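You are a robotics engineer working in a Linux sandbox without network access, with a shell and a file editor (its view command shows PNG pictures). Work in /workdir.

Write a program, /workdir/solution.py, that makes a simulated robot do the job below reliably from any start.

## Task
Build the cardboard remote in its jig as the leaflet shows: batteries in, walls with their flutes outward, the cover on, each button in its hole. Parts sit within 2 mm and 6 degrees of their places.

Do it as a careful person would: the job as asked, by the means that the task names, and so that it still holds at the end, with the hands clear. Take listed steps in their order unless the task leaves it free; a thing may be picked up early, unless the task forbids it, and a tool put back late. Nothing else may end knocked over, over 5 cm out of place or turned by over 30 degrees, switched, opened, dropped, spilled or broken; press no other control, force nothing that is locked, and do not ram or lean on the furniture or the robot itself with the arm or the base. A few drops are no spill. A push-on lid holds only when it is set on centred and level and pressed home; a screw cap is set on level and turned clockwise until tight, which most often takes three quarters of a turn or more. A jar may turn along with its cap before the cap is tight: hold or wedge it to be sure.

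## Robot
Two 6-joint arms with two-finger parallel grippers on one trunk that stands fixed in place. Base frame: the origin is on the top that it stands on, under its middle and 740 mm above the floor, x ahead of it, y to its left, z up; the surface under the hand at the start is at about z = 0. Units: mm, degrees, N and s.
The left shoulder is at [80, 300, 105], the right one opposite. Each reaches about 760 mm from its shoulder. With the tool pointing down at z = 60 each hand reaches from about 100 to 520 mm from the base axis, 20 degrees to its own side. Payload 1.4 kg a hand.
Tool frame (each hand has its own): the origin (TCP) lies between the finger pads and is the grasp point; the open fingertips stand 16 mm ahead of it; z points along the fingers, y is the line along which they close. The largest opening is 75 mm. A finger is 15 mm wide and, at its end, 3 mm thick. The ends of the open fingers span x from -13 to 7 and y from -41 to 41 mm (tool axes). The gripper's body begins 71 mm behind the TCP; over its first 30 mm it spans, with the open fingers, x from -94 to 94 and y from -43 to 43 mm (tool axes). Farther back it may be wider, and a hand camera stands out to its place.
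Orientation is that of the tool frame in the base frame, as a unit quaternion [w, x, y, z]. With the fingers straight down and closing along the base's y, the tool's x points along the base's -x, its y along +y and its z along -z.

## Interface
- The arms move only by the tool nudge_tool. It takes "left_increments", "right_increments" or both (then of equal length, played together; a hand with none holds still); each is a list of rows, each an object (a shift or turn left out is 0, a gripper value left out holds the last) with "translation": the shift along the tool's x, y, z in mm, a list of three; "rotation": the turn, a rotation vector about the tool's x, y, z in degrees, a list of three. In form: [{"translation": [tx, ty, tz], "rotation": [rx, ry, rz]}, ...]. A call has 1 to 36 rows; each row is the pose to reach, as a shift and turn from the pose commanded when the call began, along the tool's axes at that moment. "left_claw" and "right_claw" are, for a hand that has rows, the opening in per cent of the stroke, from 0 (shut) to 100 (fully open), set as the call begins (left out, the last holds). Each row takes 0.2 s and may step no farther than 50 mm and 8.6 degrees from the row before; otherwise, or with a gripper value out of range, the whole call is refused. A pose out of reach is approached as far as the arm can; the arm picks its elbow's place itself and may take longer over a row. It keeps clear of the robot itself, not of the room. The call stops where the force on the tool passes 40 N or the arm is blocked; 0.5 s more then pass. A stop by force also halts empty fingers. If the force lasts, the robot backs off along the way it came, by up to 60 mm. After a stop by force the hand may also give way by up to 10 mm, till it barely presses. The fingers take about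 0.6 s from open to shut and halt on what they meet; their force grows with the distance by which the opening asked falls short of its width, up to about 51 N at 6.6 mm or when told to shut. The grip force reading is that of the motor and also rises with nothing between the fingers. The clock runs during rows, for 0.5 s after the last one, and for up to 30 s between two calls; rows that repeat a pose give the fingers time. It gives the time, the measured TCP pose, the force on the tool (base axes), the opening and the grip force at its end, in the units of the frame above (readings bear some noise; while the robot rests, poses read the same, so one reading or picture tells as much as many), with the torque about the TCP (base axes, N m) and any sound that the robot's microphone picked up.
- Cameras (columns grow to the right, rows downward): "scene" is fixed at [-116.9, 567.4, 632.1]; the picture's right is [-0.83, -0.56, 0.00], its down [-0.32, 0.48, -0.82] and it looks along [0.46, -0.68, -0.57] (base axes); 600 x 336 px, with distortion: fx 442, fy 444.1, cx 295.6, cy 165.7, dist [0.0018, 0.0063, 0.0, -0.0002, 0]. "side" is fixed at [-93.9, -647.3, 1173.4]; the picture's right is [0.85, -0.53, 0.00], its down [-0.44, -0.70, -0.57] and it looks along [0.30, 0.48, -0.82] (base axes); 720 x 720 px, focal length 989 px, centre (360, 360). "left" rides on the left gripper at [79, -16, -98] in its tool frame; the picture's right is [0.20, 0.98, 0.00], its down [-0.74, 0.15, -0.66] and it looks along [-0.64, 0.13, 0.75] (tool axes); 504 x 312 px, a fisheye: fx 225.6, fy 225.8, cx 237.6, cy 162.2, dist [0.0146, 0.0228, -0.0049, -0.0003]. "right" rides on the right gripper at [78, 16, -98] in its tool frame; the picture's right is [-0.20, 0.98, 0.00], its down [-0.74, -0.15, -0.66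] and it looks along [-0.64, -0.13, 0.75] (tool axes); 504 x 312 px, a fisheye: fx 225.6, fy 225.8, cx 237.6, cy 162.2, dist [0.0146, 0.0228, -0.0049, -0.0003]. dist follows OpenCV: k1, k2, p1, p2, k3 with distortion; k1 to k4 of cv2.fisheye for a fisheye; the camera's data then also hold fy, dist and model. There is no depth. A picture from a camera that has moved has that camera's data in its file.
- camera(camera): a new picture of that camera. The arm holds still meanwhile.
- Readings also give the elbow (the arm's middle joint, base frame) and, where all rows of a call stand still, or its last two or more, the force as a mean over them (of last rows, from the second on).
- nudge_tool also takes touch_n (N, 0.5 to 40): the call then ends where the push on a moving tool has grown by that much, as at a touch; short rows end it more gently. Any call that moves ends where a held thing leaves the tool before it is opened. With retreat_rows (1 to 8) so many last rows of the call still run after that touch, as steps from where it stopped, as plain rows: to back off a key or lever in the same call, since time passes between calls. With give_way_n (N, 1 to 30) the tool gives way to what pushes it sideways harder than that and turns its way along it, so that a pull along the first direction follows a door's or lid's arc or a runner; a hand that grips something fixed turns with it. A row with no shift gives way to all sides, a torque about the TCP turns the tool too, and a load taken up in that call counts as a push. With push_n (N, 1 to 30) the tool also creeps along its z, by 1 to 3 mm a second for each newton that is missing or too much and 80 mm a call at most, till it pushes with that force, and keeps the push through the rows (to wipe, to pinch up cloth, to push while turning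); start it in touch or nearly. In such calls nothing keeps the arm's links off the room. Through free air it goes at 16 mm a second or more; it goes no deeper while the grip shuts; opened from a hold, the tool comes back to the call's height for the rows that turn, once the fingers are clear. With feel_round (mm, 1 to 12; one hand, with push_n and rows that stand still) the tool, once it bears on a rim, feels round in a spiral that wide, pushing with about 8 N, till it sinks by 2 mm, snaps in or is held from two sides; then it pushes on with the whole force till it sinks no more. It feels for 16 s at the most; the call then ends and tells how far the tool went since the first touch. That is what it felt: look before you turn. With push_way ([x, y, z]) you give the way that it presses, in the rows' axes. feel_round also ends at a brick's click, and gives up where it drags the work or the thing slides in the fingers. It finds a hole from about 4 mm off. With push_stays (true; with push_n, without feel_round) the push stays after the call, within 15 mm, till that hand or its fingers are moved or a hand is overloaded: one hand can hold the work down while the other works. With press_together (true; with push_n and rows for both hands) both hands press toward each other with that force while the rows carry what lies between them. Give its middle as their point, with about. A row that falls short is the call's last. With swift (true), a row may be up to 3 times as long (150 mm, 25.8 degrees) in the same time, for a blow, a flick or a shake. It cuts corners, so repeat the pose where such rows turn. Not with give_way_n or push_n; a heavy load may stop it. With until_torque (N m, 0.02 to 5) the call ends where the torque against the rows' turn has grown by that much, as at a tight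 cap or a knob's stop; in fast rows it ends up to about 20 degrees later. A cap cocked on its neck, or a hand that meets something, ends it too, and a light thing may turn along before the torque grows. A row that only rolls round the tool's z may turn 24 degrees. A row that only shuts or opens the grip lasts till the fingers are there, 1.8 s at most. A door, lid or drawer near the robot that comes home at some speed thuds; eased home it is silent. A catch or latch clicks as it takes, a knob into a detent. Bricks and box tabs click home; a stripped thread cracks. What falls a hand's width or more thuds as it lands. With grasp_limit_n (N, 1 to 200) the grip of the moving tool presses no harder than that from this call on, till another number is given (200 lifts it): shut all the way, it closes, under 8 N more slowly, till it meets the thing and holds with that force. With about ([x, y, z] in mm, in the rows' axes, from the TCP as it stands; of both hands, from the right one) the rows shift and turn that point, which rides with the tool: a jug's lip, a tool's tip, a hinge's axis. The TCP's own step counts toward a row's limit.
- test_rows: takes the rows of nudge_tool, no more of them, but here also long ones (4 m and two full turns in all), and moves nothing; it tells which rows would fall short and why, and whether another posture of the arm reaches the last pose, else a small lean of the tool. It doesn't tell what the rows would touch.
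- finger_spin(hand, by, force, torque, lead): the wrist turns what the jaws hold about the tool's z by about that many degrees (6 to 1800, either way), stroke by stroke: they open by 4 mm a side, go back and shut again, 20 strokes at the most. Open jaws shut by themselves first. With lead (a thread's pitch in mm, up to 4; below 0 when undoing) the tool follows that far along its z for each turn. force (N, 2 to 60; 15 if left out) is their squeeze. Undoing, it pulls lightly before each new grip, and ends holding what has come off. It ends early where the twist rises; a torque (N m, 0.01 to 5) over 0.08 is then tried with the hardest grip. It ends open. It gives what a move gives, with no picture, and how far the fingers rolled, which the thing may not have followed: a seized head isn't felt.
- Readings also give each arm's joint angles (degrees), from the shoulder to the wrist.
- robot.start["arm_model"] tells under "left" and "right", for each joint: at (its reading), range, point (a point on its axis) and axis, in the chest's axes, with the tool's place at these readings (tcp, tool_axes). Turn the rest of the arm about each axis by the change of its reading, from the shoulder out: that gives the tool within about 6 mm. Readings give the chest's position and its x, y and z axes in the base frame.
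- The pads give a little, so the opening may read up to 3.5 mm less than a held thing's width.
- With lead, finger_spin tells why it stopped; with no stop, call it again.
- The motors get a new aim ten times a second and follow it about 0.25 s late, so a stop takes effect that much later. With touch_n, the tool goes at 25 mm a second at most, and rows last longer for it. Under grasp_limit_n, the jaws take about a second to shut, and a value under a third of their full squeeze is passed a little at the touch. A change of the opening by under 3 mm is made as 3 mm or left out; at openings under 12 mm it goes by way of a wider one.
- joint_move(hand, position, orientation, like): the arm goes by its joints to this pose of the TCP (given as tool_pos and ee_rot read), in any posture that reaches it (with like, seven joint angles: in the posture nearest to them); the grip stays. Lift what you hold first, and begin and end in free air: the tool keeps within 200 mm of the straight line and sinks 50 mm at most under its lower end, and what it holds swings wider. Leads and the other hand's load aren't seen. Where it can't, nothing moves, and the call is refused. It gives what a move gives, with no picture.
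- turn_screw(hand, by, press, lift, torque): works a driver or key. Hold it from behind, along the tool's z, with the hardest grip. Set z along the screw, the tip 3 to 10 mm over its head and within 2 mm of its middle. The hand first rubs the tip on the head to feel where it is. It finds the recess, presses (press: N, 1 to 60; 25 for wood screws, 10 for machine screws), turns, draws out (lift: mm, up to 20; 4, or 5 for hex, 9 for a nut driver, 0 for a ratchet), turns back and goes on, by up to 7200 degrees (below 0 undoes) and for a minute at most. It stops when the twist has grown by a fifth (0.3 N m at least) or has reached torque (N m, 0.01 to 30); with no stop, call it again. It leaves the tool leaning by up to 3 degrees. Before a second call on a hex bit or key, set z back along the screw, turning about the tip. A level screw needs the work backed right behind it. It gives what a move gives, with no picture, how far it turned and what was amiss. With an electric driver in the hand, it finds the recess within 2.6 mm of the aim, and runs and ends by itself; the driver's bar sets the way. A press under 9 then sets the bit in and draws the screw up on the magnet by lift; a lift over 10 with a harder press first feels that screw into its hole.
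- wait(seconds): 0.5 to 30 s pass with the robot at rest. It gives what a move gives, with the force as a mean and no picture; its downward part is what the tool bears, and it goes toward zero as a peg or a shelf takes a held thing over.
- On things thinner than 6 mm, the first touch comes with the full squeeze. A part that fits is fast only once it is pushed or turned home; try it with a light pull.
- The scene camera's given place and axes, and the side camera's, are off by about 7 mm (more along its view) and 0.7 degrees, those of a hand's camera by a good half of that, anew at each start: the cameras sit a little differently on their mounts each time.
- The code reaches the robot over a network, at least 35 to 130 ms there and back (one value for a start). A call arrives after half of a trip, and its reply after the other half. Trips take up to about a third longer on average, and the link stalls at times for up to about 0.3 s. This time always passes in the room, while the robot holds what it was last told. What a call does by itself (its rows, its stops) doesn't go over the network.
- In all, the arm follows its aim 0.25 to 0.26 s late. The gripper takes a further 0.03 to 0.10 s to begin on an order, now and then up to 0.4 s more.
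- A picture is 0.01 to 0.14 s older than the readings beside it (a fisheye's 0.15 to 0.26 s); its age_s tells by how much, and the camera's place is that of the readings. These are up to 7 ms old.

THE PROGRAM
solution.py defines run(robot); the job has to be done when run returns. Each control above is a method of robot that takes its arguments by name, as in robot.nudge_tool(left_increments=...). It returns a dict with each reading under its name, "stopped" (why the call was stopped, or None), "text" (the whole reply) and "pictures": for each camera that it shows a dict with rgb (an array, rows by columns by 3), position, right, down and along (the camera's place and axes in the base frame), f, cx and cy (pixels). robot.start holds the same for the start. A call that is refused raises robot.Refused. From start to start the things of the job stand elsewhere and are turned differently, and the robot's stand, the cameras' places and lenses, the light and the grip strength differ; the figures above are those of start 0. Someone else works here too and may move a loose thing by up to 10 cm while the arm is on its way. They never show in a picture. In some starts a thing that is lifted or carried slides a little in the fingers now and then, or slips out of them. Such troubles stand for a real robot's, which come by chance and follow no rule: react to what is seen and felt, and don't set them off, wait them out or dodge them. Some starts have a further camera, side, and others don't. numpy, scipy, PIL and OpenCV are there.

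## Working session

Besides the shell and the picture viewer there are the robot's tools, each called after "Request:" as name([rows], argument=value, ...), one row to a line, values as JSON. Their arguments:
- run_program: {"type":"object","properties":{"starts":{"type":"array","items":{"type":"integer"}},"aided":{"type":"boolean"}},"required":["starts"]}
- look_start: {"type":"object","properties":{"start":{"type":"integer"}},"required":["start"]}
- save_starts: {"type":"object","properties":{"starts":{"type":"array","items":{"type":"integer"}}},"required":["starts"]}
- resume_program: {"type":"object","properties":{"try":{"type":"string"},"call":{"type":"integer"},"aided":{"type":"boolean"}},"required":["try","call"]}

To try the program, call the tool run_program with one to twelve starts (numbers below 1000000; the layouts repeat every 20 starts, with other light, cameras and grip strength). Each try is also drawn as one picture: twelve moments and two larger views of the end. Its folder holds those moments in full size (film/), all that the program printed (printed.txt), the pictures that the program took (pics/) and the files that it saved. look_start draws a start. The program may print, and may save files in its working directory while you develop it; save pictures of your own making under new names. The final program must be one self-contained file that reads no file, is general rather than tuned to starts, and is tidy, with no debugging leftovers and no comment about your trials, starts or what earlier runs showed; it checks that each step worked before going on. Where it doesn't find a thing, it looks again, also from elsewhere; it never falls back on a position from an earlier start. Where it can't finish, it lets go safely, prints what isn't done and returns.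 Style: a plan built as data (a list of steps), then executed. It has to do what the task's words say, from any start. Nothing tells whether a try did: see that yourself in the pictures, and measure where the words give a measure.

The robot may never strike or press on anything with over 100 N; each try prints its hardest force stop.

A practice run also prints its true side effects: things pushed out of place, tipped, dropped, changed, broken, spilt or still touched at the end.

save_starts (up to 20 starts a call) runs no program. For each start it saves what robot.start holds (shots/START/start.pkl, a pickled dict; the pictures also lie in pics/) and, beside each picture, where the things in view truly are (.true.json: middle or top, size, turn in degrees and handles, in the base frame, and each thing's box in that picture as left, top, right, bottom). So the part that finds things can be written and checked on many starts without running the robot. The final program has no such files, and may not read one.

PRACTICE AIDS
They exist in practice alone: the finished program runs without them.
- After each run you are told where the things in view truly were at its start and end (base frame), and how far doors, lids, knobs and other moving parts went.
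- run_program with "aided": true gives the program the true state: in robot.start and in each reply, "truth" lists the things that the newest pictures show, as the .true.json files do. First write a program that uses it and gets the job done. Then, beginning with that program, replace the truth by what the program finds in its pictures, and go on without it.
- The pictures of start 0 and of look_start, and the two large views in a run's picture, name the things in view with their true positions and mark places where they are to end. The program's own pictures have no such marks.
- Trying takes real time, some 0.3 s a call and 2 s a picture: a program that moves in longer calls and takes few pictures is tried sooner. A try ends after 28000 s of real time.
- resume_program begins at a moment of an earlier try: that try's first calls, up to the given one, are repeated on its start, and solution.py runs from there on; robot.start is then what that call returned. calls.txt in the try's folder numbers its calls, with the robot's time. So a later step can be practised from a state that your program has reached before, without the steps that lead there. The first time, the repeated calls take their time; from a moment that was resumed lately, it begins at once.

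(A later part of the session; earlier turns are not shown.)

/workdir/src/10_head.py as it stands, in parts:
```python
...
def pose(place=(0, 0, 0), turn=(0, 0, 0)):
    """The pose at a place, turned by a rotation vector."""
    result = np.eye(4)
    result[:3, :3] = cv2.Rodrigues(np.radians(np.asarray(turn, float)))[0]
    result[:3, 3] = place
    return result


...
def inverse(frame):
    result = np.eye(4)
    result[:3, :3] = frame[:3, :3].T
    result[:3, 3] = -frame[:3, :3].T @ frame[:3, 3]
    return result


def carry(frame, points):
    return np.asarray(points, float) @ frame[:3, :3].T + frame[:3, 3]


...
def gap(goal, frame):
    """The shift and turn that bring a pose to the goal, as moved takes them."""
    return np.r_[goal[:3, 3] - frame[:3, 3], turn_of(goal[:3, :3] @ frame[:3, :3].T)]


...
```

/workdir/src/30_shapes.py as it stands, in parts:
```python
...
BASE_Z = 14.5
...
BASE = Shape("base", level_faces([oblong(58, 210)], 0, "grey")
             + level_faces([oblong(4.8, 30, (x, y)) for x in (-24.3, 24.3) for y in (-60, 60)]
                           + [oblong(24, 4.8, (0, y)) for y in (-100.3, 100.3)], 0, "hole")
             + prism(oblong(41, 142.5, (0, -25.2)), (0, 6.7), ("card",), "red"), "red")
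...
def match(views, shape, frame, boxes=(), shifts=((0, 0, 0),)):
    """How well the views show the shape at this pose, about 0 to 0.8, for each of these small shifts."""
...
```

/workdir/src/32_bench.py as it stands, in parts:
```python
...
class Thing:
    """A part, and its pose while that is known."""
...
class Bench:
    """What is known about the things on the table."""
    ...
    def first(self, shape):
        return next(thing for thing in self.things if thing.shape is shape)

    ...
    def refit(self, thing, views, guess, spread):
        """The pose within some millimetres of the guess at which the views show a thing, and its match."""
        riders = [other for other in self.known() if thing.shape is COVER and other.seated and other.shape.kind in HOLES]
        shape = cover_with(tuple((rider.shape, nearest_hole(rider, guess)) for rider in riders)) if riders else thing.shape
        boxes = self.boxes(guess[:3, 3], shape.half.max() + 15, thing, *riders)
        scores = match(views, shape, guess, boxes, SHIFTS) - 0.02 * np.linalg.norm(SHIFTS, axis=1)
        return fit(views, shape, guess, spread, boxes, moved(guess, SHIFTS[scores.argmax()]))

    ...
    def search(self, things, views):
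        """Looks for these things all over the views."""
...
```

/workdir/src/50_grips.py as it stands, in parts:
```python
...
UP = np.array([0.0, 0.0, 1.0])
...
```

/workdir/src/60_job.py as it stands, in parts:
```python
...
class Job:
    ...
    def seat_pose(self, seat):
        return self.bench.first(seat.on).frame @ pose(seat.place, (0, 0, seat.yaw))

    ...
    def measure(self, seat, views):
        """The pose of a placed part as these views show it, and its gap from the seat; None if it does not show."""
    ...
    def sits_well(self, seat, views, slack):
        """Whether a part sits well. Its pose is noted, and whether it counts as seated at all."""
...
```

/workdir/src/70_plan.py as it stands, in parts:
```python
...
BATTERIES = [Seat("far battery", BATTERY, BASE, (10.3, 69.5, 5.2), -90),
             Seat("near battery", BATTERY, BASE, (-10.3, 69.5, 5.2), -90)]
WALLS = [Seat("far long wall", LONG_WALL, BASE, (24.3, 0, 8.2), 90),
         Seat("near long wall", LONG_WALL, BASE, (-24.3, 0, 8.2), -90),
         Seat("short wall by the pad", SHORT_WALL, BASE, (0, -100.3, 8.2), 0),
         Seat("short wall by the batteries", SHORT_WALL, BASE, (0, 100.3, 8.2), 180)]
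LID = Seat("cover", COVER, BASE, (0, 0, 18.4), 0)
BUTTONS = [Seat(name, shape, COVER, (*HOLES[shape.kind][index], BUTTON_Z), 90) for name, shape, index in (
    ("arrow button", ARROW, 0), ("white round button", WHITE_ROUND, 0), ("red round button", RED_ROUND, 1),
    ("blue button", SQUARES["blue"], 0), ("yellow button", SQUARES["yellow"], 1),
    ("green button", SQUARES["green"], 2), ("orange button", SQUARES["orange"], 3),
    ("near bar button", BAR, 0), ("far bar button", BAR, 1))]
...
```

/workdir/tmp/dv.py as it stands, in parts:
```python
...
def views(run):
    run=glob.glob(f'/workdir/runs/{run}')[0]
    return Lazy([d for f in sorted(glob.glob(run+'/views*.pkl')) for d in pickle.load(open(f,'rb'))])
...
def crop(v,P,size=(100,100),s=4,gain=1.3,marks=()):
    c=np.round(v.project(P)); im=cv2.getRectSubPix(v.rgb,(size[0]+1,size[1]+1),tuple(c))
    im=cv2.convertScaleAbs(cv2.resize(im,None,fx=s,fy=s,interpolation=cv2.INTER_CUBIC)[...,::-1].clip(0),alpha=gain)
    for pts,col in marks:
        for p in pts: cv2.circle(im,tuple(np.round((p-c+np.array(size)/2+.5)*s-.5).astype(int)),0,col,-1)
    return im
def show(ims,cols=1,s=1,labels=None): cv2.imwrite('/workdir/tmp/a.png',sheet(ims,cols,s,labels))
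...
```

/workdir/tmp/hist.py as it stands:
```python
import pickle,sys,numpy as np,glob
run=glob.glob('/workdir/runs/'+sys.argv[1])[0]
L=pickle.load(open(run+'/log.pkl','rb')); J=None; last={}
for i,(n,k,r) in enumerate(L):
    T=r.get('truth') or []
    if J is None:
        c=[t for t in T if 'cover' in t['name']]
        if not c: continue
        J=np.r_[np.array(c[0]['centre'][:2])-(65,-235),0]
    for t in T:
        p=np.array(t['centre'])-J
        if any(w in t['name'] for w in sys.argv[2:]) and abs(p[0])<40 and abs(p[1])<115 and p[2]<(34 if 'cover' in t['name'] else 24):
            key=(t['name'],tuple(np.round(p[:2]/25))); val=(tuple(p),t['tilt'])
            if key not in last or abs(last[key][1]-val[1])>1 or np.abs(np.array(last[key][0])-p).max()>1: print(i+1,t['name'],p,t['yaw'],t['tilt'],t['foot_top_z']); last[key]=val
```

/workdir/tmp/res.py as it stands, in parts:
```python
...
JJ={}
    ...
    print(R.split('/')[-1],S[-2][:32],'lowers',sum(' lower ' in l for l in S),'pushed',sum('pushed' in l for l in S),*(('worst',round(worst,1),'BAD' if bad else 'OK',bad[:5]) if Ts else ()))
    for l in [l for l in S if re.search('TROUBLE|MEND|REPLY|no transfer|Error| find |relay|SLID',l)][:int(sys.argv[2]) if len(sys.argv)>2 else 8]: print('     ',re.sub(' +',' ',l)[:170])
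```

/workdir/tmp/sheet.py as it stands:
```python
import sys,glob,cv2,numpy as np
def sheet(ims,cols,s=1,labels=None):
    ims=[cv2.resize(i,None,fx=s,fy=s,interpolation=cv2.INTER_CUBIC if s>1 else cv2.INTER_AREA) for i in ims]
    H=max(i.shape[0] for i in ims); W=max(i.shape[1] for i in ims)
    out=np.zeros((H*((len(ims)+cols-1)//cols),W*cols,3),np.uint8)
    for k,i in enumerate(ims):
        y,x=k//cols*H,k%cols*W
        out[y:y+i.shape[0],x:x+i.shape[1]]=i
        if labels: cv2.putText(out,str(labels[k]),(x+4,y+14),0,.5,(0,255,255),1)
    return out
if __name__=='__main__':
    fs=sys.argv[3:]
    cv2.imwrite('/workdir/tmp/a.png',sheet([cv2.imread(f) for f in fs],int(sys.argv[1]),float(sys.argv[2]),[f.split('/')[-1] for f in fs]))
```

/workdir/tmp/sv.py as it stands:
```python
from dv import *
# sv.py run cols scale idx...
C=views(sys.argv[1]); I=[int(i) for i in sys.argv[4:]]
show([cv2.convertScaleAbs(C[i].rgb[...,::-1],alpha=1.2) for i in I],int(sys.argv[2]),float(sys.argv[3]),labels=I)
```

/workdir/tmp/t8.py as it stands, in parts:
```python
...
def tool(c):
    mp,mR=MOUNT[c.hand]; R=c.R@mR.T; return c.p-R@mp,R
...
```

```bash
cd /workdir && sed -i "s/re.search('TROUBLE|MEND|REPLY|no transfer|Error| find |relay|SLID',l)\]/re.search('TROUBLE|MEND|REPLY|no transfer|Error| find |relay|SLID',l) and 'REPLY test_rows' not in l]/" tmp/res.py && python tmp/res.py 018 12; grep -n "measure white" runs/018_*/say.txt | sed 's/  */ /g' | cut -c1-150
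```

```text
018_start201 [435 v155 t960] END cpu 56.45429 lowers 29 pushed 1 worst 1.4 OK []
      [291 v105 t619] ==== relay right 25 from [ 123.9 -228.3 18. ] yaw 101 tilt 0 to [-140. -140. 18.] yaw 180 tilt 0 lean 0 yaw -79
      [313 v113 t672] find square 0 [-138.8 -140.9 18. ] yaw 1 tilt 0 [('square', [-37.0, -335.0, 18.0], 0, 0.53), ('square', [-83.0, -110.0, 18.0], 0, 0.49), ('square', [-139.
      [378 v134 t838] ==== relay right 8 from [ -9. -240. 18.] yaw 167 tilt 0 to [-120. -180. 18.] yaw 180 tilt 0 lean 0 yaw -13
      [401 v141 t887] find bar 0 [-119.5 -179.7 18. ] yaw 0 tilt 0 [('square', [-83.0, -110.0, 18.0], 0, 0.49), ('square', [-139.0, -141.0, 18.0], 0, 0.74), ('bar', [-120.0, -1
018_start204 [864 v345 t1849] END cpu 179.993 lowers 26 pushed 2 worst 1.7 OK []
      [296 v107 t629] ==== relay right 47 from [ 124.9 -221.3 18. ] yaw 20 tilt 0 to [-100. -160. 18.] yaw 0 tilt 0 lean 20 yaw 20
      [320 v116 t686] find square 0 [-100.1 -159.4 18. ] yaw 91 tilt 0 [('wall', [46.0, 86.0, 24.0], 0, 0.02), ('wall', [15.0, -157.0, 23.0], 0, 0.03), ('square', [-100.0, -159
      [371 v135 t807] ==== relay right 9 from [ 5.1 -276.1 18. ] yaw 91 tilt 0 to [-120. -160. 18.] yaw 90 tilt 0 lean 0 yaw 91
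      [391 v142 t861] find bar 0 [-119.8 -160.1 18. ] yaw 89 tilt 0 [('wall', [15.0, -157.0, 23.0], 0, 0.03), ('square', [-100.0, -159.0, 18.0], 0, 0.75), ('bar', [-120.0, -160
      [409 v148 t907] ==== relay right 8 from [ -26. -330. 18.] yaw 161 tilt 0 to [-120. -180. 18.] yaw 180 tilt 0 lean 0 yaw -19
      [432 v155 t956] find bar 0 [-120.4 -180.4 18. ] yaw 0 tilt 0 [('square', [-100.0, -159.0, 18.0], 0, 0.75), ('bar', [-120.0, -160.0, 18.0], 0, 0.65), ('bar', [-120.0, -180
      [465 v168 t1019] MEND white round button False
      [471 v171 t1033] find round 0 None [('round', [-65.0, 187.0, 15.0], 90, 0.18), ('round', [-110.0, 183.0, 15.0], 90, 0.17), ('round', [33.0, 73.0, 15.0], 90, 0.21)]
      [515 v192 t1117] find round 9 [ 26.7 -108.2 15.1] yaw -58 tilt 90 [('round', [-8.0, 111.0, 15.0], 90, 0.21), ('round', [218.0, -224.0, 7.0], 90, 0.23), ('round', [208.0, 
      [515 v192 t1117] no transfer [ 26.7 -108.2 15.1] yaw -58 tilt 90
      [520 v194 t1129] find round 0 None [('round', [32.0, 23.0, 15.0], 90, 0.15), ('round', [26.0, 141.0, 15.0], 90, 0.21), ('round', [37.0, 87.0, 15.0], 90, 0.16)]
      [564 v215 t1212] find round 9 [ -27.3 -104.3 15.1] yaw 93 tilt 90 [('round', [-16.0, 111.0, 15.0], 90, 0.21), ('round', [220.0, -226.0, 7.0], 90, 0.23), ('round', [1.0, -
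018_start205 [455 v156 t968] END cpu 58.62002 lowers 30 pushed 0 worst 1.7 OK []
      [332 v115 t704] ==== relay right 45 from [ 150.1 -288.5 6.6] yaw 106 tilt 88 to [-140. -60. 14.6] yaw -180 tilt 90 lean 17 yaw 15
      [358 v123 t759] find square 0 [-139.4 -54.4 18.4] yaw -1 tilt 173 [('square', [-139.0, -54.0, 18.0], 173, 0.35), ('square', [-139.0, -53.0, 18.0], 178, 0.21), ('square', 
      [360 v123 t759] ==== relay right 114 from [-139.4 -54.4 18.4] yaw -1 tilt 173 to [-120. -20. 17.3] yaw -0 tilt 108 lean -24 yaw 90
      [385 v130 t812] find square 0 [-116.7 -20.7 18. ] yaw 88 tilt 0 [('square', [-117.0, -21.0, 18.0], 0, 0.38), ('square', [-117.0, -21.0, 18.0], 0, 0.37), ('square', [-117.
018_start206 [407 v147 t892] END cpu 55.98075 lowers 26 pushed 0 worst 1.5 OK []
      [353 v127 t775] ==== relay right 8 from [ -53.9 -236.1 18. ] yaw 64 tilt 0 to [-120. -120. 18.] yaw 90 tilt 0 lean 0 yaw 64
      [375 v134 t824] find bar 0 [-120.2 -119. 18. ] yaw 90 tilt 0 [('square', [-91.0, 40.0, 18.0], 0, 0.6), ('square', [-7.0, -132.0, 18.0], 0, 0.63), ('bar', [-120.0, -119.0,
018_start207 [471 v170 t988] END cpu 59.51309 lowers 28 pushed 0 worst 1.6 OK []
      [381 v134 t803] ==== relay right 10 from [ 116.9 -266.9 18. ] yaw 116 tilt 0 to [ -80. -220. 18.] yaw 90 tilt 0 lean 0 yaw 116
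      [404 v141 t858] find bar 0 [ -80. -220.4 18. ] yaw 90 tilt 0 [('square', [-42.0, -131.0, 18.0], 0, 0.54), ('square', [-48.0, -184.0, 18.0], 0, 0.61), ('bar', [-80.0, -220
      [435 v154 t922] MEND cover True
018_start211 [373 v136 t843] END cpu 56.05190 lowers 27 pushed 1 worst 1.3 OK []
018_start212 [604 v218 t1284] END cpu 68.1256 lowers 51 pushed 0 worst 1.6 OK []
      [189 v62 t391] TROUBLE it does not go in
      [199 v65 t408] find wall 0 [-84.1 250.1 23.9] yaw 0 tilt 0 [('square', [-44.0, -162.0, 18.0], 0, 0.51), ('square', [12.0, -278.0, 18.0], 0, 0.56), ('wall', [-84.0, 250.0,
      [264 v87 t541] REPLY nudge_tool stopped in row 7 (right hand): the held thing left the tool; the commanded pose is now the measured one ['stopped in row 7 (right hand): t
      [265 v87 t542] TROUBLE the right arm was stopped: stopped in row 7 (right hand): the held thing left the tool; the commanded pose is now the measured one
      [274 v90 t564] find cover 0 [ 63.3 -235.8 22. ] yaw -0 tilt 0 [('square', [12.0, -278.0, 18.0], 0, 0.56), ('wall', [-84.0, 250.0, 24.0], 0, 0.61), ('cover', [63.0, -236.0
      [320 v106 t685] TROUBLE it does not go in
      [329 v109 t706] find cover 0 [ 63.9 -235.5 22. ] yaw -0 tilt 0 [('wall', [-84.0, 250.0, 24.0], 0, 0.61), ('cover', [63.0, -236.0, 22.0], 0, 0.77), ('cover', [64.0, -235.0
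      [527 v184 t1145] MEND cover True
      [563 v200 t1208] MEND cover True
018_start219 [464 v170 t1012] END cpu 67.2238 lowers 32 pushed 1 worst 1.3 OK []
      [287 v106 t605] TROUBLE it is no longer where it was
      [302 v112 t640] find square 0 [ -89.2 -195.2 18. ] yaw 16 tilt 0 [('wall', [42.0, -189.0, 24.0], 90, 0.07), ('square', [-89.0, -195.0, 18.0], 0, 0.71), ('square', [-89.0,
      [319 v117 t680] ==== relay right 111 from [ -28.6 -363.3 6.5] yaw 11 tilt 88 to [-120. -220. 19.1] yaw 90 tilt 12 lean -33 yaw -78
      [343 v125 t732] find square 0 [-123.1 -219.9 18. ] yaw 90 tilt 0 [('square', [-89.0, -195.0, 18.0], 0, 0.71), ('square', [-89.0, -195.0, 18.0], 0, 0.73), ('square', [-123
      [378 v137 t819] ==== relay right 7 from [ 8.1 -238.3 18. ] yaw 12 tilt 0 to [-120. -220. 18.] yaw 0 tilt 0 lean 0 yaw 12
      [402 v146 t874] find square 0 [-120.1 -220.2 18. ] yaw 3 tilt 0 [('square', [-89.0, -195.0, 18.0], 0, 0.73), ('square', [-123.0, -220.0, 18.0], 0, 0.71), ('square', [-120
runs/018_start201/say.txt:226:[434 v155 t954] measure white round button [ 0.12 0.03 0.32 -0.12 0.19 -0. ] 0.48
runs/018_start204/say.txt:246:[465 v168 t1019] measure white round button [ 0.21 0.21 0.42 -0.47 0.39 0. ] 0.28
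runs/018_start205/say.txt:255:[454 v156 t962] measure white round button [-0.01 0.24 0.19 -0.41 0.03 -0. ] 0.61
runs/018_start206/say.txt:221:[406 v147 t886] measure white round button [ 0.02 0.08 0.25 -0.15 0.06 0. ] 0.49
runs/018_start207/say.txt:244:[435 v154 t922] measure white round button [ 0. 0.11 0.24 -0.19 0.08 0. ] 0.56
runs/018_start207/say.txt:270:[470 v170 t983] measure white round button [-0.03 0.09 0.21 -0.05 0.03 0. ] 0.56
runs/018_start211/say.txt:197:[372 v136 t836] measure white round button [ 0. 0.22 0.03 -0.37 0.13 0. ] 0.53
runs/018_start212/say.txt:273:[527 v184 t1145] measure white round button [-0.1 0.26 0.41 -0.41 -0.05 0. ] 0.59
runs/018_start212/say.txt:299:[563 v200 t1208] measure white round button [ 0.08 0.2 0.27 -0.28 0.19 0. ] 0.6
runs/018_start212/say.txt:327:[603 v218 t1278] measure white round button [ 0.12 0.28 0.15 -0.41 0.21 0. ] 0.59
runs/018_start219/say.txt:242:[463 v170 t1006] measure white round button [ 0.08 0.09 1.06 -0.11 0.15 -0. ] 0.42
```

```bash
cd /workdir && grep -h "====" runs/018_start2{01,04,06,07}/say.txt | grep -A1 relay | sed 's/  */ /g' | cut -c1-160; sed -n '/short wall by the pad/,/==== short wall by the batt/p' runs/018_start212/say.txt | grep -v test_rows | head -50 | sed 's/  */ /g' | cut -c1-170
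```

```text
[291 v105 t619] ==== relay right 25 from [ 123.9 -228.3 18. ] yaw 101 tilt 0 to [-140. -140. 18.] yaw 180 tilt 0 lean 0 yaw -79
[313 v113 t672] ==== yellow button left 9 from [-138.8 -140.9 18. ] yaw 1 tilt 0 to [10.9 1.1 31. ] yaw 0 tilt 0 lean 0 yaw -89
--
[378 v134 t838] ==== relay right 8 from [ -9. -240. 18.] yaw 167 tilt 0 to [-120. -180. 18.] yaw 180 tilt 0 lean 0 yaw -13
[401 v141 t887] ==== far bar button left 16 from [-119.5 -179.7 18. ] yaw 0 tilt 0 to [10.9 29.1 30.9] yaw -90 tilt 0 lean 0 yaw 0
--
[296 v107 t629] ==== relay right 47 from [ 124.9 -221.3 18. ] yaw 20 tilt 0 to [-100. -160. 18.] yaw 0 tilt 0 lean 20 yaw 20
[320 v116 t686] ==== yellow button left 11 from [-100.1 -159.4 18. ] yaw 91 tilt 0 to [10.9 1.1 31. ] yaw 90 tilt 0 lean 0 yaw 1
--
[371 v135 t807] ==== relay right 9 from [ 5.1 -276.1 18. ] yaw 91 tilt 0 to [-120. -160. 18.] yaw 90 tilt 0 lean 0 yaw 91
[391 v142 t861] ==== near bar button left 12 from [-119.8 -160.1 18. ] yaw 89 tilt 0 to [-11.1 29.9 31.1] yaw 90 tilt 0 lean 0 yaw -91
[409 v148 t907] ==== relay right 8 from [ -26. -330. 18.] yaw 161 tilt 0 to [-120. -180. 18.] yaw 180 tilt 0 lean 0 yaw -19
[432 v155 t956] ==== far bar button left 16 from [-120.4 -180.4 18. ] yaw 0 tilt 0 to [10.9 29.1 31.1] yaw -90 tilt 0 lean 0 yaw 0
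[604 v233 t1328] ==== relay left 112 from [-20.6 116.1 15.1] yaw -165 tilt 90 to [-120. -20. 19.3] yaw 150 tilt 12 lean 45 yaw -75
[629 v240 t1378] ==== relay left 120 from [-20.6 116.1 15.1] yaw -165 tilt 90 to [-120. -20. 19.7] yaw 30 tilt 18 lean -30 yaw 105
[693 v268 t1511] ==== relay left 112 from [-28.6 111.4 15.1] yaw -135 tilt 90 to [-120. -20. 19.7] yaw -90 tilt 18 lean 40 yaw -45
[807 v320 t1736] ==== relay left 142 from [-28.6 111.4 15.1] yaw -135 tilt 90 to [-120. -20. 19.7] yaw -90 tilt 18 lean 40 yaw -45
[50 v17 t69] ==== far battery left 9 from [-112.9 170.1 16.1] yaw -90 tilt 0 to [10.3 69.5 19.7] yaw -90 tilt 0 lean 0 yaw -90
--
[353 v127 t775] ==== relay right 8 from [ -53.9 -236.1 18. ] yaw 64 tilt 0 to [-120. -120. 18.] yaw 90 tilt 0 lean 0 yaw 64
[375 v134 t824] ==== far bar button left 15 from [-120.2 -119. 18. ] yaw 90 tilt 0 to [10.9 29. 31. ] yaw 90 tilt 0 lean 0 yaw -90
--
[381 v134 t803] ==== relay right 10 from [ 116.9 -266.9 18. ] yaw 116 tilt 0 to [ -80. -220. 18.] yaw 90 tilt 0 lean 0 yaw 116
[404 v141 t858] ==== far bar button left 15 from [ -80. -220.4 18. ] yaw 90 tilt 0 to [10.9 29.1 31. ] yaw 90 tilt 0 lean 0 yaw 0
[137 v45 t267] ==== short wall by the pad left 58 from [-85. 250.2 23.8] yaw 1 tilt 0 to [ 0. -100.3 22.7] yaw 0 tilt 0 lean 20 yaw 1
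[142 v47 t279] at [-0.03 -0.42 -0.4 -0.05 -0.08 -0.41]
[144 v48 t282] shut 3.7 4.0 [ 0.03 -0.58 -0.36 -0.13 -0.06 -0.29]
[144 v48 t282] inhand0 [-5. -0.12 0. -0.02 -0. -0.37] 0.22
[149 v49 t293] brought [ 0.99 0.8 22.02 0.15 -0.42 0.11] inhand 3.3
[151 v50 t298] lower 12.0 [0. 0.] [0. 0.] [ 1.33 -1.02 20.18 -0.65 -0.97 0.01]
[154 v51 t306] lower 12.0 [0. 0.] [ 0.53 -0.41] [-0.81 1.43 10.36 -0.21 -0.18 0.08]
[156 v52 t312] lower 2.0 [0. 0.] [ 0.53 -0.41] [-0.66 0.04 6.09 -0.43 -0.24 -0.32]
[159 v53 t318] lower 2.0 [0. 0.] [ 0.16 -0.31] [ 0.13 0.12 6.04 -0.7 -0.58 -0.1 ]
[162 v54 t325] lower 2.0 [-0.41 0.37] [ 0.18 -0.2 ] [-0.74 -0.21 5.56 -0.41 -0.37 -0.19]
[165 v55 t332] lower 2.0 [ 0.07 -0.77] [ 0.01 -0.4 ] [ 0.2 -0.36 5.38 -0.36 -0.48 0.13]
[168 v56 t339] lower 2.0 [0.58 0.76] [ 0.06 -0.15] [ 0.52 -0.08 5.24 -0.38 -0.45 -0.26]
[171 v57 t345] lower 2.0 [-1.08 -0.19] [ 0.03 -0.45] [-0.5 -0.14 5.14 -0.29 -0.3 -0.15]
[174 v58 t352] lower 2.0 [ 1.04 -0.66] [ 0.26 -0.34] [ 0.78 -0.09 5.19 -0.32 -0.48 -0.11]
[177 v59 t359] lower 2.0 [-0.35 1.3 ] [ 0.1 -0.05] [-0.01 0.37 5.2 -0.59 -0.38 -0.01]
[180 v60 t366] lower 2.0 [-0.67 -1.29] [ 0.22 -0.41] [-0.37 -0.53 5.14 -0.33 -0.39 -0.17]
[183 v61 t373] lower 2.0 [1.46 0.53] [ 0.29 -0.03] [ 1.11 0.19 5.11 -0.33 -0.41 -0.27]
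[189 v62 t391] TROUBLE it does not go in
[199 v65 t408] find wall 0 [-84.1 250.1 23.9] yaw 0 tilt 0 [('square', [-44.0, -162.0, 18.0], 0, 0.51), ('square', [12.0, -278.0, 18.0], 0, 0.56), ('wall', [-84.0, 250.0,
[202 v65 t408] ==== short wall by the pad left 84 from [-84.1 250.1 23.9] yaw 0 tilt 0 to [ 0. -100.3 22.7] yaw 0 tilt 0 lean 35 yaw 0
[207 v67 t422] at [-0.55 -0.36 0.29 0.05 -0.24 -0.34]
[209 v68 t424] shut 3.3 3.9999999999999982 [-0.53 -0.32 0.29 0.07 -0.24 -0.38]
[209 v68 t424] inhand0 [ 1.78 -0.02 0. 0. -0. -0.03] 0.28
[214 v69 t436] brought [-0.34 2.03 17.2 0.51 0.09 0.02] inhand 3.3
[216 v70 t441] lower 12.0 [0. 0.] [0. 0.] [ 0.78 0.24 13.11 -0.39 -0.25 -0.13]
[218 v71 t446] lower 2.0 [0. 0.] [0. 0.] [ 0.31 0.03 2.9 -0.18 -0.28 -0.02]
[220 v72 t450] lower -3.0 [0. 0.] [0. 0.] [ 0.17 -0.41 -0.36 -0.11 -0.34 -0.21]
[225 v72 t457] ==== short wall by the batteries left 3 from [-85. 309.7 23.7] yaw 180 tilt 0 to [ -0.1 100.3 22.7] yaw -180 tilt 0 lean 0 yaw 0
[254 v83 t518] lean short wall by the pad 0.25 0.62 999999998887664200000000000000000000 [-66. -55. 177.]
[256 v84 t520] lean short wall by the batteries 0.0 0.61 999999988877654200000000000000000000 [-34. 54. 181.]
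[256 v84 t520] ==== cover right 27 from [ 64.9 -235.1 22.2] yaw -0 tilt 1 to [-0. 0. 32.9] yaw 0 tilt 0 lean 0 yaw 90
[259 v85 t530] follow [ 0.07 0.31 -0.05 -0.08 -0.06 0.09] 0.75 True
[261 v86 t535] follow [ 0.06 0.09 -0.04 0.05 -0.16 0.02] 0.75 True
[261 v86 t535] at [ 0.37 -0.51 0.42 -0.01 0.1 0.05]
[263 v87 t538] shut 57.7 58.000000000000014 [ 0.37 -0.51 0.45 0.01 0.09 0.05]
[263 v87 t538] inhand0 [-0.03 -0.02 0.01 0.18 -0.01 -0.01] 0.72
[264 v87 t541] REPLY nudge_tool stopped in row 7 (right hand): the held thing left the tool; the commanded pose is now the measured one ['stopped in row 7 (right hand): t
[265 v87 t542] TROUBLE the right arm was stopped: stopped in row 7 (right hand): the held thing left the tool; the commanded pose is now the measured one
[274 v90 t564] find cover 0 [ 63.3 -235.8 22. ] yaw -0 tilt 0 [('square', [12.0, -278.0, 18.0], 0, 0.56), ('wall', [-84.0, 250.0, 24.0], 0, 0.61), ('cover', [63.0, -236.0
[274 v90 t564] ==== cover right 30 from [ 63.3 -235.8 22. ] yaw -0 tilt 0 to [-0. 0. 32.9] yaw 0 tilt 0 lean 0 yaw 90
[277 v91 t575] follow [-0.04 0.38 -0.03 -0.34 0.17 0.08] 0.8 True
[279 v92 t580] follow [ 0.07 -0.03 -0.03 -0.07 0.01 -0.03] 0.8 True
[279 v92 t580] at [-0.88 -0.76 -0.11 0.19 -0.03 0.06]
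[281 v93 t583] shut 57.7 58.000000000000014 [-0.85 -0.8 0.01 0.24 -0.07 0.04]
[281 v93 t583] inhand0 [ 0.11 -0.03 0. -0.05 -0.02 0.01] 0.78
[284 v94 t592] brought [-0.2 -2.01 9.63 -0.74 0.12 0.13] inhand 57.4
[286 v95 t598] lower 1.0 [0. 0.] [0. 0.] [ 0.37 0.85 5.58 0.09 -0.2 -0.03]
[289 v96 t604] lower 1.0 [0. 0.] [0.15 0.34] [-0. 0.21 5.55 0.21 -0.29 -0.01]
[292 v97 t611] lower 1.0 [0. 0.] [0.12 0.35] [ 0.07 0.15 5.51 0.28 -0.43 -0.11]
[295 v98 t618] lower 1.0 [-0.41 0.37] [0.12 0.34] [-0.97 0.97 5.63 0.44 -0.22 -0.09]
```

```bash
cd /workdir/tmp && python sv.py 018_start204 2 1.3 165 166 167 168
```

```text
(no output)
```

View /workdir/tmp/a.png

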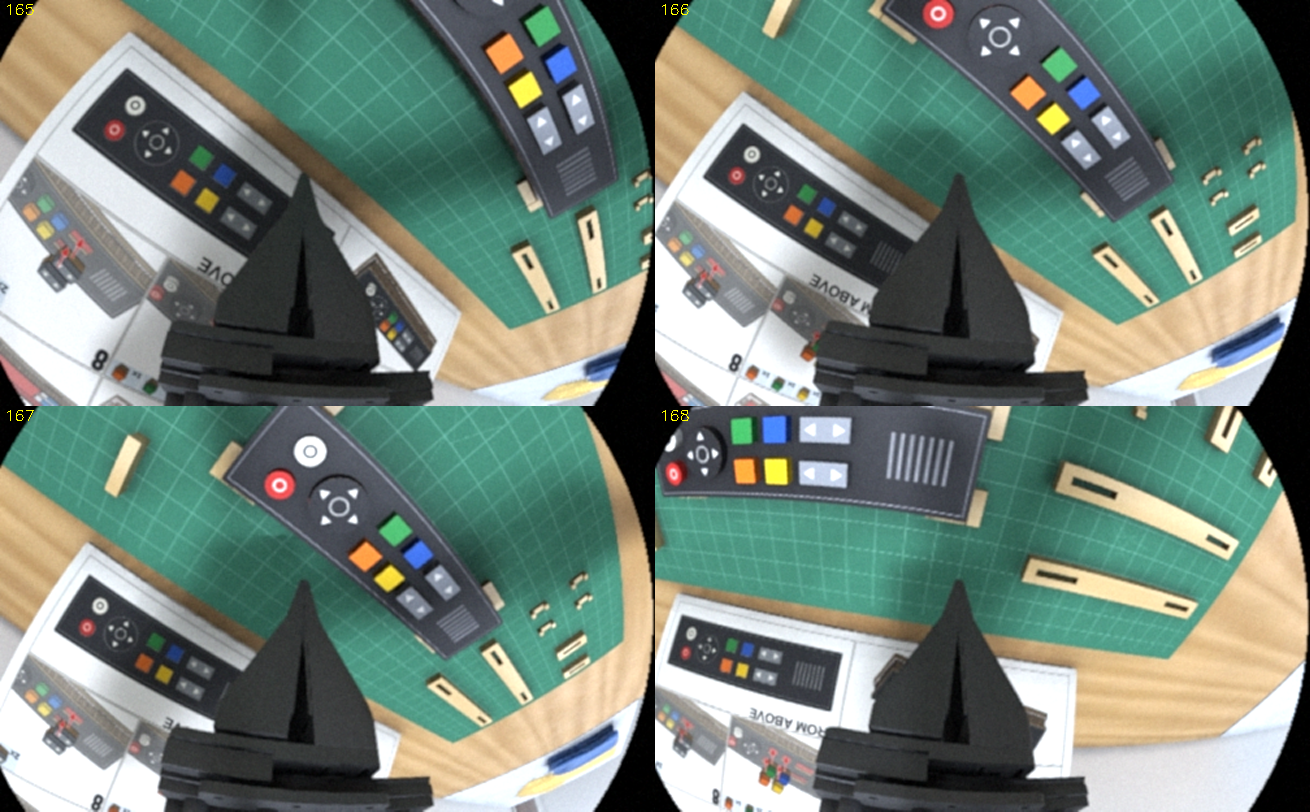

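```bash
cd /workdir; cat tmp/slip.py; python tmp/slip.py 018_start212 1.2; python tmp/hist.py 018_start212 wall cover | cut -c1-200 | head -90
```

```text
import sys,glob,pickle,re,numpy as np
from res import JJ
np.set_printoptions(precision=1,suppress=True,linewidth=200)
for R in sorted(glob.glob(f'/workdir/runs/{sys.argv[1]}*')):
    J=JJ[int(R.split('start')[1])%20]; S=open(R+'/say.txt').read().split('\n'); L=pickle.load(open(R+'/log.pkl','rb'))
    V=[v for f in sorted(glob.glob(R+'/views*.pkl')) for v in pickle.load(open(f,'rb'))]
    def rel(l):
        v=V[int(re.match(r'\[\d+ v(\d+)',l).group(1))]; T=L[v['call']-1][2].get('truth') or []
        if not T: return None
        c=[((np.array(t['centre'])-J-v['tool'][:3,3])@v['tool'][:3,:3],t) for t in T if re.search('wall|button|battery|cover',t['name'])]
        return min(c,key=lambda x:np.linalg.norm(x[0]-(0,0,17)))
    n=0; name=''
    for l in S:
        if '====' in l: name=l.split('====')[1][:22]
        if ' shut ' in l: a=rel(l); first=True
        if ' brought ' in l: br=l; b0=rel(l)
        if ' lower ' in l and first:
            first=False; b=rel(l); n+=1
            if a is None or b is None: continue
            if np.abs(a[0]-b[0]).max()>float(sys.argv[2]) or (b[1]['tilt']>2 and 'relay' not in name and 'batt' not in name): print(R[-8:],name,a[1]['name'],b0 and b0[0]-a[0],b[0]-a[0],b[1]['tilt'],re.sub(' +',' ',br.split('inhand')[1])[:50])
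    print(R[-12:],n)
start212  short wall by the pad short wall [ 2.3 -0.   5.5] [1.9 0.1 5.8] 3  3.3
start212  cover right 30 from [ keypad cover [ 0.4 -0.8  5.3] [-0.5 -1.   5.5] 1  57.4
018_start212 20
107 long wall [25.  0. 21.] 90.0 0 [10.0, 33.0]
124 long wall [-24.   0.  23.] -90.0 0 [12.0, 35.0]
126 long wall [-24.  -1.  20.] -90.0 0 [9.0, 31.0]
153 long wall [-24.   1.  20.] -90.0 0 [9.0, 31.0]
155 short wall [   0. -100.   20.] 0.0 2 [9.0, 32.0]
163 short wall [   0. -100.   20.] 0.0 0 [9.0, 31.0]
169 short wall [   0. -100.   22.] 0.0 0 [11.0, 33.0]
170 short wall [  -1. -100.   20.] 0.0 0 [9.0, 31.0]
173 short wall [   1. -100.   20.] 0.0 0 [9.0, 31.0]
181 short wall [  -1. -100.   20.] 0.0 0 [9.0, 31.0]
182 short wall [   1. -100.   20.] 0.0 0 [9.0, 31.0]
217 short wall [   0. -100.   23.] 0.0 0 [12.0, 34.0]
219 short wall [   0. -101.   20.] 0.0 0 [9.0, 31.0]
236 long wall [24.  0. 20.] 90.0 2 [8.0, 31.0]
238 long wall [24.  0. 20.] 90.0 0 [9.0, 31.0]
241 short wall [  0. 100.  23.] 180.0 0 [12.0, 34.0]
243 short wall [  0. 100.  20.] -180.0 0 [9.0, 31.0]
285 keypad cover [ 1.  1. 31.] -90.0 1 [26.0, 36.0]
287 long wall [-25.   0.  20.] -90.0 4 [9.0, 31.0]
287 keypad cover [-2. -1. 32.] -90.0 1 [27.0, 37.0]
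288 long wall [-25.   0.  20.] -90.0 1 [9.0, 31.0]
288 keypad cover [ 0.  0. 31.] -90.0 1 [26.0, 36.0]
290 long wall [-25.   0.  20.] -90.0 3 [9.0, 31.0]
291 long wall [-25.   0.  20.] -90.0 1 [9.0, 31.0]
299 long wall [-25.   0.  20.] -90.0 3 [9.0, 31.0]
299 short wall [   0. -101.   20.] 0.0 3 [9.0, 31.0]
300 long wall [-25.   0.  20.] -90.0 1 [9.0, 31.0]
300 short wall [   0. -101.   20.] 0.0 0 [9.0, 31.0]
302 long wall [25.  0. 20.] 90.0 3 [9.0, 31.0]
303 long wall [25.  0. 20.] 90.0 0 [9.0, 31.0]
305 long wall [-25.   0.  20.] -90.0 4 [9.0, 31.0]
305 short wall [   0. -101.   20.] 0.0 3 [9.0, 31.0]
305 keypad cover [-2. -2. 31.] -90.0 0 [26.0, 36.0]
306 long wall [-25.   0.  20.] -90.0 0 [9.0, 31.0]
306 keypad cover [ 1. -1. 30.] -90.0 0 [26.0, 35.0]
308 short wall [   0. -101.   20.] 0.0 6 [9.0, 31.0]
309 short wall [   0. -101.   20.] 0.0 0 [9.0, 31.0]
309 keypad cover [ 1.  1. 30.] -90.0 0 [26.0, 35.0]
311 keypad cover [-1.  0. 31.] -90.0 0 [26.0, 36.0]
314 long wall [-25.   0.  20.] -90.0 4 [9.0, 31.0]
314 short wall [   0. -101.   20.] 0.0 7 [9.0, 31.0]
314 keypad cover [-1. -2. 31.] -90.0 0 [26.0, 36.0]
315 long wall [25.  0. 20.] 90.0 4 [9.0, 31.0]
315 long wall [-25.   0.  20.] -90.0 0 [9.0, 31.0]
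315 short wall [   0. -101.   20.] 0.0 0 [9.0, 31.0]
315 keypad cover [ 2.  1. 30.] -90.0 0 [26.0, 35.0]
317 long wall [25.  0. 20.] 90.0 6 [9.0, 31.0]
318 long wall [25.  0. 20.] 90.0 0 [9.0, 31.0]
340 long wall [-25.   0.  20.] -90.0 3 [9.0, 31.0]
340 keypad cover [-2.  0. 32.] -90.0 0 [26.0, 37.0]
342 long wall [-25.   0.  20.] -90.0 0 [9.0, 31.0]
342 keypad cover [ 0. -1. 30.] -90.0 0 [26.0, 35.0]
344 short wall [   0. -101.   20.] 0.0 3 [9.0, 31.0]
346 short wall [   0. -101.   20.] 0.0 0 [9.0, 31.0]
350 long wall [-25.   0.  20.] -90.0 2 [9.0, 31.0]
352 long wall [-25.   0.  20.] -90.0 0 [9.0, 31.0]
354 keypad cover [-1.  0. 32.] -90.0 0 [27.0, 37.0]
357 keypad cover [ 0.  0. 30.] -90.0 0 [26.0, 35.0]
402 short wall [   0. -101.   20.] 0.0 2 [9.0, 31.0]
414 short wall [   0. -101.   19.] 0.0 0 [8.0, 30.0]
416 short wall [  0. 101.  20.] 180.0 2 [9.0, 31.0]
428 short wall [  0. 101.  20.] 180.0 0 [9.0, 31.0]
430 short wall [   0. -101.   20.] 0.0 4 [8.0, 31.0]
431 short wall [   0. -101.   20.] 0.0 0 [9.0, 31.0]
461 short wall [   0. -100.   20.] 0.0 4 [9.0, 31.0]
473 long wall [25.  0. 20.] 90.0 2 [9.0, 31.0]
473 short wall [   0. -100.   20.] 0.0 0 [9.0, 31.0]
475 long wall [25.  0. 20.] 90.0 0 [9.0, 31.0]
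488 short wall [  0. 101.  20.] 180.0 3 [9.0, 31.0]
488 keypad cover [ 1.  2. 30.] -90.0 0 [26.0, 35.0]
490 short wall [  0. 101.  20.] 180.0 1 [9.0, 31.0]
533 long wall [25.  0. 20.] 90.0 3 [9.0, 31.0]
535 long wall [24.  0. 20.] 90.0 0 [9.0, 31.0]
535 short wall [   0. -100.   20.] 0.0 2 [9.0, 31.0]
535 keypad cover [-1. -1. 32.] -90.0 1 [26.0, 37.0]
537 short wall [   0. -100.   20.] 0.0 0 [9.0, 31.0]
537 keypad cover [ 0.  1. 31.] -90.0 0 [26.0, 36.0]
541 short wall [   0. -100.   20.] 0.0 2 [9.0, 31.0]
541 keypad cover [-1. -1. 32.] -90.0 1 [26.0, 37.0]
545 long wall [-25.   0.  20.] -90.0 5 [9.0, 31.0]
545 short wall [   0. -100.   20.] 0.0 0 [9.0, 31.0]
545 keypad cover [-2.  0. 30.] -90.0 0 [26.0, 35.0]
569 long wall [-26.   0.  20.] -90.0 8 [9.0, 31.0]
571 long wall [-25.   0.  20.] -90.0 1 [9.0, 31.0]
575 keypad cover [ 1.  1. 30.] -90.0 0 [26.0, 35.0]
577 keypad cover [ 0. -1. 32.] -90.0 0 [26.0, 37.0]
581 keypad cover [ 0.  1. 31.] -90.0 0 [26.0, 35.0]
```

```bash
cd /workdir/tmp && grep -E "====| shut | brought " ../runs/018_start212/say.txt | sed 's/  */ /g' | cut -c1-60 | sed -n 7,15p; cat > t42.py <<'E'
from dv import *
V=views('018_start212')
ims=[crop(V[i],carry(V[i].tool,(25,0,12)),(110,170),3,1.2) for i in map(int,sys.argv[1:])]
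show(ims,4,1,labels=sys.argv[1:])
E
python t42.py 48 49 $(grep -E "====| shut | brought " ../runs/018_start212/say.txt | sed -n '8,9p' | sed 's/.* v\([0-9]*\) t.*/\1/')
```

```text
[97 v31 t179] ==== far long wall left 11 from [ 59.8 235.1 2
[103 v34 t195] shut 3.7 4.000000000000025 [ 0.52 0.5 0.51 -0
[106 v35 t204] brought [ 0.51 1.07 11.79 0.35 -0.21 0.17] in
[114 v37 t220] ==== near long wall left 7 from [ -4.7 234.9 
[120 v40 t234] shut 3.7 4.0 [-0.1 0.64 0.83 0.09 0.03 0.05]
[123 v41 t244] brought [-0.31 1.73 11.43 0.59 -0.16 -0.18] i
[137 v45 t267] ==== short wall by the pad left 58 from [-85.
[144 v48 t282] shut 3.7 4.0 [ 0.03 -0.58 -0.36 -0.13 -0.06 -
[149 v49 t293] brought [ 0.99 0.8 22.02 0.15 -0.42 0.11] inh
```

View /workdir/tmp/a.png

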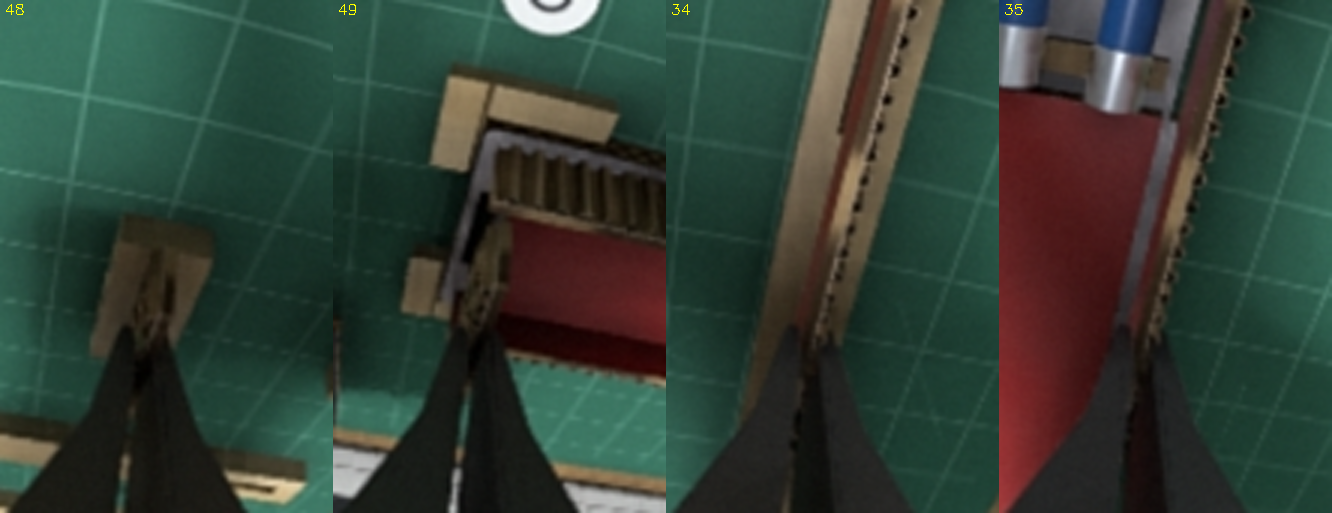

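```bash
cd /workdir/tmp && cat > t43.py <<'E'
from dv import *
import re
class J0(Job):
    def __init__(s):
        s.bench=Bench([Thing(sh) for sh in [BASE]+[x.shape for x in BATTERIES+WALLS+[LID]+BUTTONS]]); s.filled={}
        b=s.bench.first(BASE); b.frame=pose((0,0,BASE_Z)); b.seated=True
        for x in BATTERIES+WALLS+[LID]+BUTTONS:
            t=next(t for t in s.bench.things if t.shape is x.shape and not t.seated); t.frame=s.seat_pose(x); t.seated=True; s.filled[x]=t
if __name__=='__main__':
  out=[]
  def say(*a): out.append(a)
  import dv; dv.say=say
  for R in sorted(glob.glob('/workdir/runs/018*')):
    V=views(R.split('/')[-1]); S=open(R+'/say.txt').read().split('\n')
    idx=lambda key:int(re.match(r'\[\d+ v(\d+)',next(l for l in S if key in l)).group(1))
    for key in('measure cover','measure white'):
        j=J0(); i=idx(key); W=[V[k] for k in range(i-3,i+1)]
        for x in BUTTONS: j.filled[x].seated=key=='measure white'
        j.sits_well(LID,W,0); out.clear()
        for x in BUTTONS: j.measure(x,W)
        print(R[-3:],key[8:],np.array([o[3] for o in out]),np.array([o[2][2] for o in out]).round(1))
E
python t43.py
cat > t44.py <<'E'
from dv import *
import re
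from res import JJ
NM={s.name:s for s in BATTERIES+WALLS+[LID]+BUTTONS}
for R in sorted(glob.glob('/workdir/runs/01[268]_*')):
    V=views(R.split('/')[-1]); S=open(R+'/say.txt').read().split('\n'); res=[]
    for l in S:
        vi=re.match(r'\[\d+ v(\d+)',l)
        if '====' in l:
            seat=next((s for n,s in NM.items() if '==== '+n in l),None); m=re.search(r'from \[(.*?)\] yaw (\S+) tilt (\S+)',l)
            F=pose(np.array(m.group(1).split(),float),(0,0,float(m.group(2)))); seat=seat if seat and float(m.group(3))<5 and seat.shape.kind!='wall' else None
        if ' shut ' in l and seat:
            v=V[int(vi.group(1))]; t=Thing(seat.shape); F,s0=Bench([t]).refit(t,[v],F,(2,2,.02,.1,.1,3)); held=inverse(v.tool)@F
        if ' brought ' in l and seat:
            v=V[int(vi.group(1))]; sl=np.arange(0,10,.5); sc=match([v],seat.shape,v.tool@held,(),-sl[:,None]*UP)
            res.append(f'{seat.shape.kind[:3]} {sl[sc.argmax()]}:{sc[0]:.2f}>{sc.max():.2f}' if sl[sc.argmax()]>.6 or sc[0]<.25 else '.'); seat=None
    print(R[-3:],*res)
E
python t44.py
```

```text
201 cover [-0.08  0.08  0.05 -0.    0.   -0.    0.   -0.02  0.04] [ 1.8  9.2 -1.4 -4.8 -4.9 -5.  -5.2 15.9  8. ]
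201 white [0.66 0.57 0.83 0.82 0.77 0.54 0.59 0.58 0.58] [-0.1 -0.1  0.3  0.2  0.7  0.1  0.7 -0.1  0.4]
204 cover [-0.04  0.07  0.06 -0.    0.   -0.    0.    0.02  0.  ] [ 6.7 11.6 -1.4 -4.8 -2.3 -4.9 -4.4 14.5 13. ]
204 white [0.35 0.47 0.45 0.6  0.58 0.41 0.45 0.41 0.4 ] [-0.2  0.7  0.   0.3  0.5  0.2  0.5  0.   0.1]
205 cover [-0.05  0.03  0.19 -0.    0.   -0.    0.    0.02  0.07] [ 7.5 12.6  2.  -4.1 -4.8 -4.8 -4.7 16.4  8.7]
205 white [0.65 0.68 0.9  0.83 0.73 0.46 0.45 0.58 0.58] [0.3 0.4 0.4 0.5 0.5 0.5 0.4 0.3 0.3]
206 cover [-0.01  0.05  0.09 -0.    0.   -0.    0.   -0.01  0.02] [13.7  7.7 -1.8 -4.6 -4.6 -4.1 -4.6  1.8  9.2]
206 white [0.65 0.57 0.83 0.83 0.77 0.52 0.59 0.61 0.62] [-0.1  0.2 -0.   0.   0.1 -0.   0.1 -0.1 -0.1]
207 cover [-0.06  0.03  0.07 -0.    0.   -0.    0.    0.04  0.05] [ 8.9 11.9 -0.5 -1.7 -1.5 -0.9 -3.  14.1  8.8]
207 white [0.65 0.59 0.86 0.84 0.74 0.51 0.54 0.6  0.61] [-0.   0.  -0.   0.3  0.4  0.2  0.3  0.2  0.2]
211 cover [-0.05  0.03  0.16 -0.    0.   -0.    0.    0.04  0.06] [ 6.2 12.8  2.1 -4.4 -4.6 -4.5 -4.5 15.2  8.5]
211 white [0.66 0.55 0.86 0.83 0.79 0.5  0.62 0.54 0.54] [0.3 0.3 0.4 0.6 0.7 0.5 0.6 0.4 0.4]
212 cover [-0.1   0.01  0.06 -0.    0.   -0.    0.    0.04  0.05] [-0.3  9.2 -0.4 -4.  -4.8 -4.6 -4.9 15.5  8.6]
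212 white [0.64 0.6  0.88 0.83 0.75 0.55 0.66 0.61 0.62] [0.1 0.4 0.2 0.4 0.3 0.4 0.2 0.2 0.1]
219 cover [-0.02  0.09  0.07 -0.    0.   -0.    0.    0.03 -0.01] [13.2  5.8 -0.6 -3.2 -4.9 -3.2 -2.1 -2.3  9.7]
219 white [0.62 0.54 0.78 0.79 0.77 0.51 0.59 0.52 0.52] [-0.1  0.3  0.4  0.5  0.7  0.3  0.6  0.1  0.1]
102 . . . . . . . squ 1.5:0.31>0.47 . squ 2.0:0.38>0.60 . .
103 . . . . . . . . squ 1.5:0.42>0.53 . .
107 . . . . . . . squ 2.5:0.35>0.57 . squ 1.5:0.41>0.66 . . . . . . . . . .
108 . . . . . . . . . . . .
109 . . . . .
110 . . . . . . . . . squ 1.0:0.60>0.65 . .
114 . . . . . . . squ 1.0:0.48>0.54 . . .
118 . bat 1.0:0.46>0.54 . . . . . . . squ 1.0:0.49>0.57 . bar 2.5:0.25>0.66
109 . . . . . . . . . . . . cov 0.0:0.22>0.22 cov 0.5:0.23>0.23
127 . . . . .
131 bat 0.0:0.25>0.25 .
139 . .
201 . . . . . . . squ 1.5:0.43>0.50 . . . .
204 . . . . . . . squ 1.5:0.45>0.47 . squ 1.5:0.50>0.62 . .
205 . . . . . . . . . squ 1.5:0.45>0.50 . .
206 . . . . . . . . . . . .
207 . . . . . . . squ 2.5:0.35>0.59 . squ 1.0:0.52>0.59 . . cov 2.0:0.24>0.28
211 . . . . . rou 2.0:0.46>0.78 . . . squ 1.5:0.40>0.50 . .
212 . . cov 5.5:0.22>0.74 . . . . . squ 2.0:0.43>0.44 . . . . . cov 0.0:0.25>0.25
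219 . . . . . . . . . squ 1.5:0.43>0.54 . .
```

```bash
cd /workdir/tmp && cat > t45.py <<'E'
from t43 import *
V=views('018_start204'); j=J0(); c=j.filled[LID]
for i in range(163,169):
    v=V[i]; F,sc=j.bench.refit(c,[v],c.frame,(3,3,.1,.1,.1,1)); print(i,v.hand,v.on_grid,gap(v.tool,v.before),F[:3,3],round(sc,2),v.angles)
n=0
for R in sorted(glob.glob('/workdir/runs/018*')):
    D=views(R.split('/')[-1]).D
    print(R[-3:],len(D),'off grid',[i for i,d in enumerate(D) if not d['on_grid']],'big',[(i,gap(d['tool'],d['before'])[:3].round().tolist()) for i,d in enumerate(D) if np.abs(gap(d['tool'],d['before'])[:3]).max()>4.5])
E
python t45.py
```

```text
163 left True [ 0.86  0.99 -1.46  0.19  0.06 -0.11] [-0.25  0.02 32.71] 0.78 [24.21 26.11 80.31 66.63 90.83 52.57]
164 left True [-1.98  1.83 -2.25  0.18 -0.03  0.24] [-0.38  0.13 32.74] 0.78 [29.93 49.4  41.74 76.02 90.91 58.01]
165 left True [-1.64 -0.2   3.48 -0.44 -1.52 -0.12] [-0.37 -0.32 32.93] 0.66 [26.14 52.58 37.   74.2  90.81 54.57]
166 left False [0. 0. 0. 0. 0. 0.] [ 2.06 -2.25 32.87] 0.06 [27.84 39.72 59.69 73.67 90.53 56.21]
167 left True [ 2.63 -0.27 -0.94  0.06  0.07  0.02] [-0.22  0.   32.83] 0.78 [31.51 38.97 59.46 73.71 90.67 60.01]
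168 left True [-0.13 -3.38  1.39 -0.02 -0.22 -0.1 ] [-0.28 -0.27 32.69] 0.8 [14.31 31.28 72.73 69.06 90.61 12.78]
201 156 off grid [] big [(9, [-7.0, -0.0, 0.0])]
204 346 off grid [83, 166, 194] big [(9, [1.0, -7.0, 3.0]), (38, [-0.0, 2.0, -5.0]), (52, [-0.0, 4.0, -7.0]), (58, [4.0, -3.0, 5.0]), (68, [-3.0, 2.0, -5.0]), (181, [2.0, -5.0, 4.0]), (184, [1.0, -5.0, 4.0]), (187, [3.0, -5.0, -1.0]), (257, [2.0, -5.0, 2.0]), (288, [1.0, -5.0, 4.0]), (318, [1.0, 5.0, -4.0])]
205 157 off grid [] big []
206 148 off grid [] big []
207 171 off grid [] big [(9, [-2.0, -5.0, 1.0])]
211 137 off grid [] big []
212 219 off grid [] big []
219 171 off grid [] big [(9, [11.0, -8.0, -1.0])]
```

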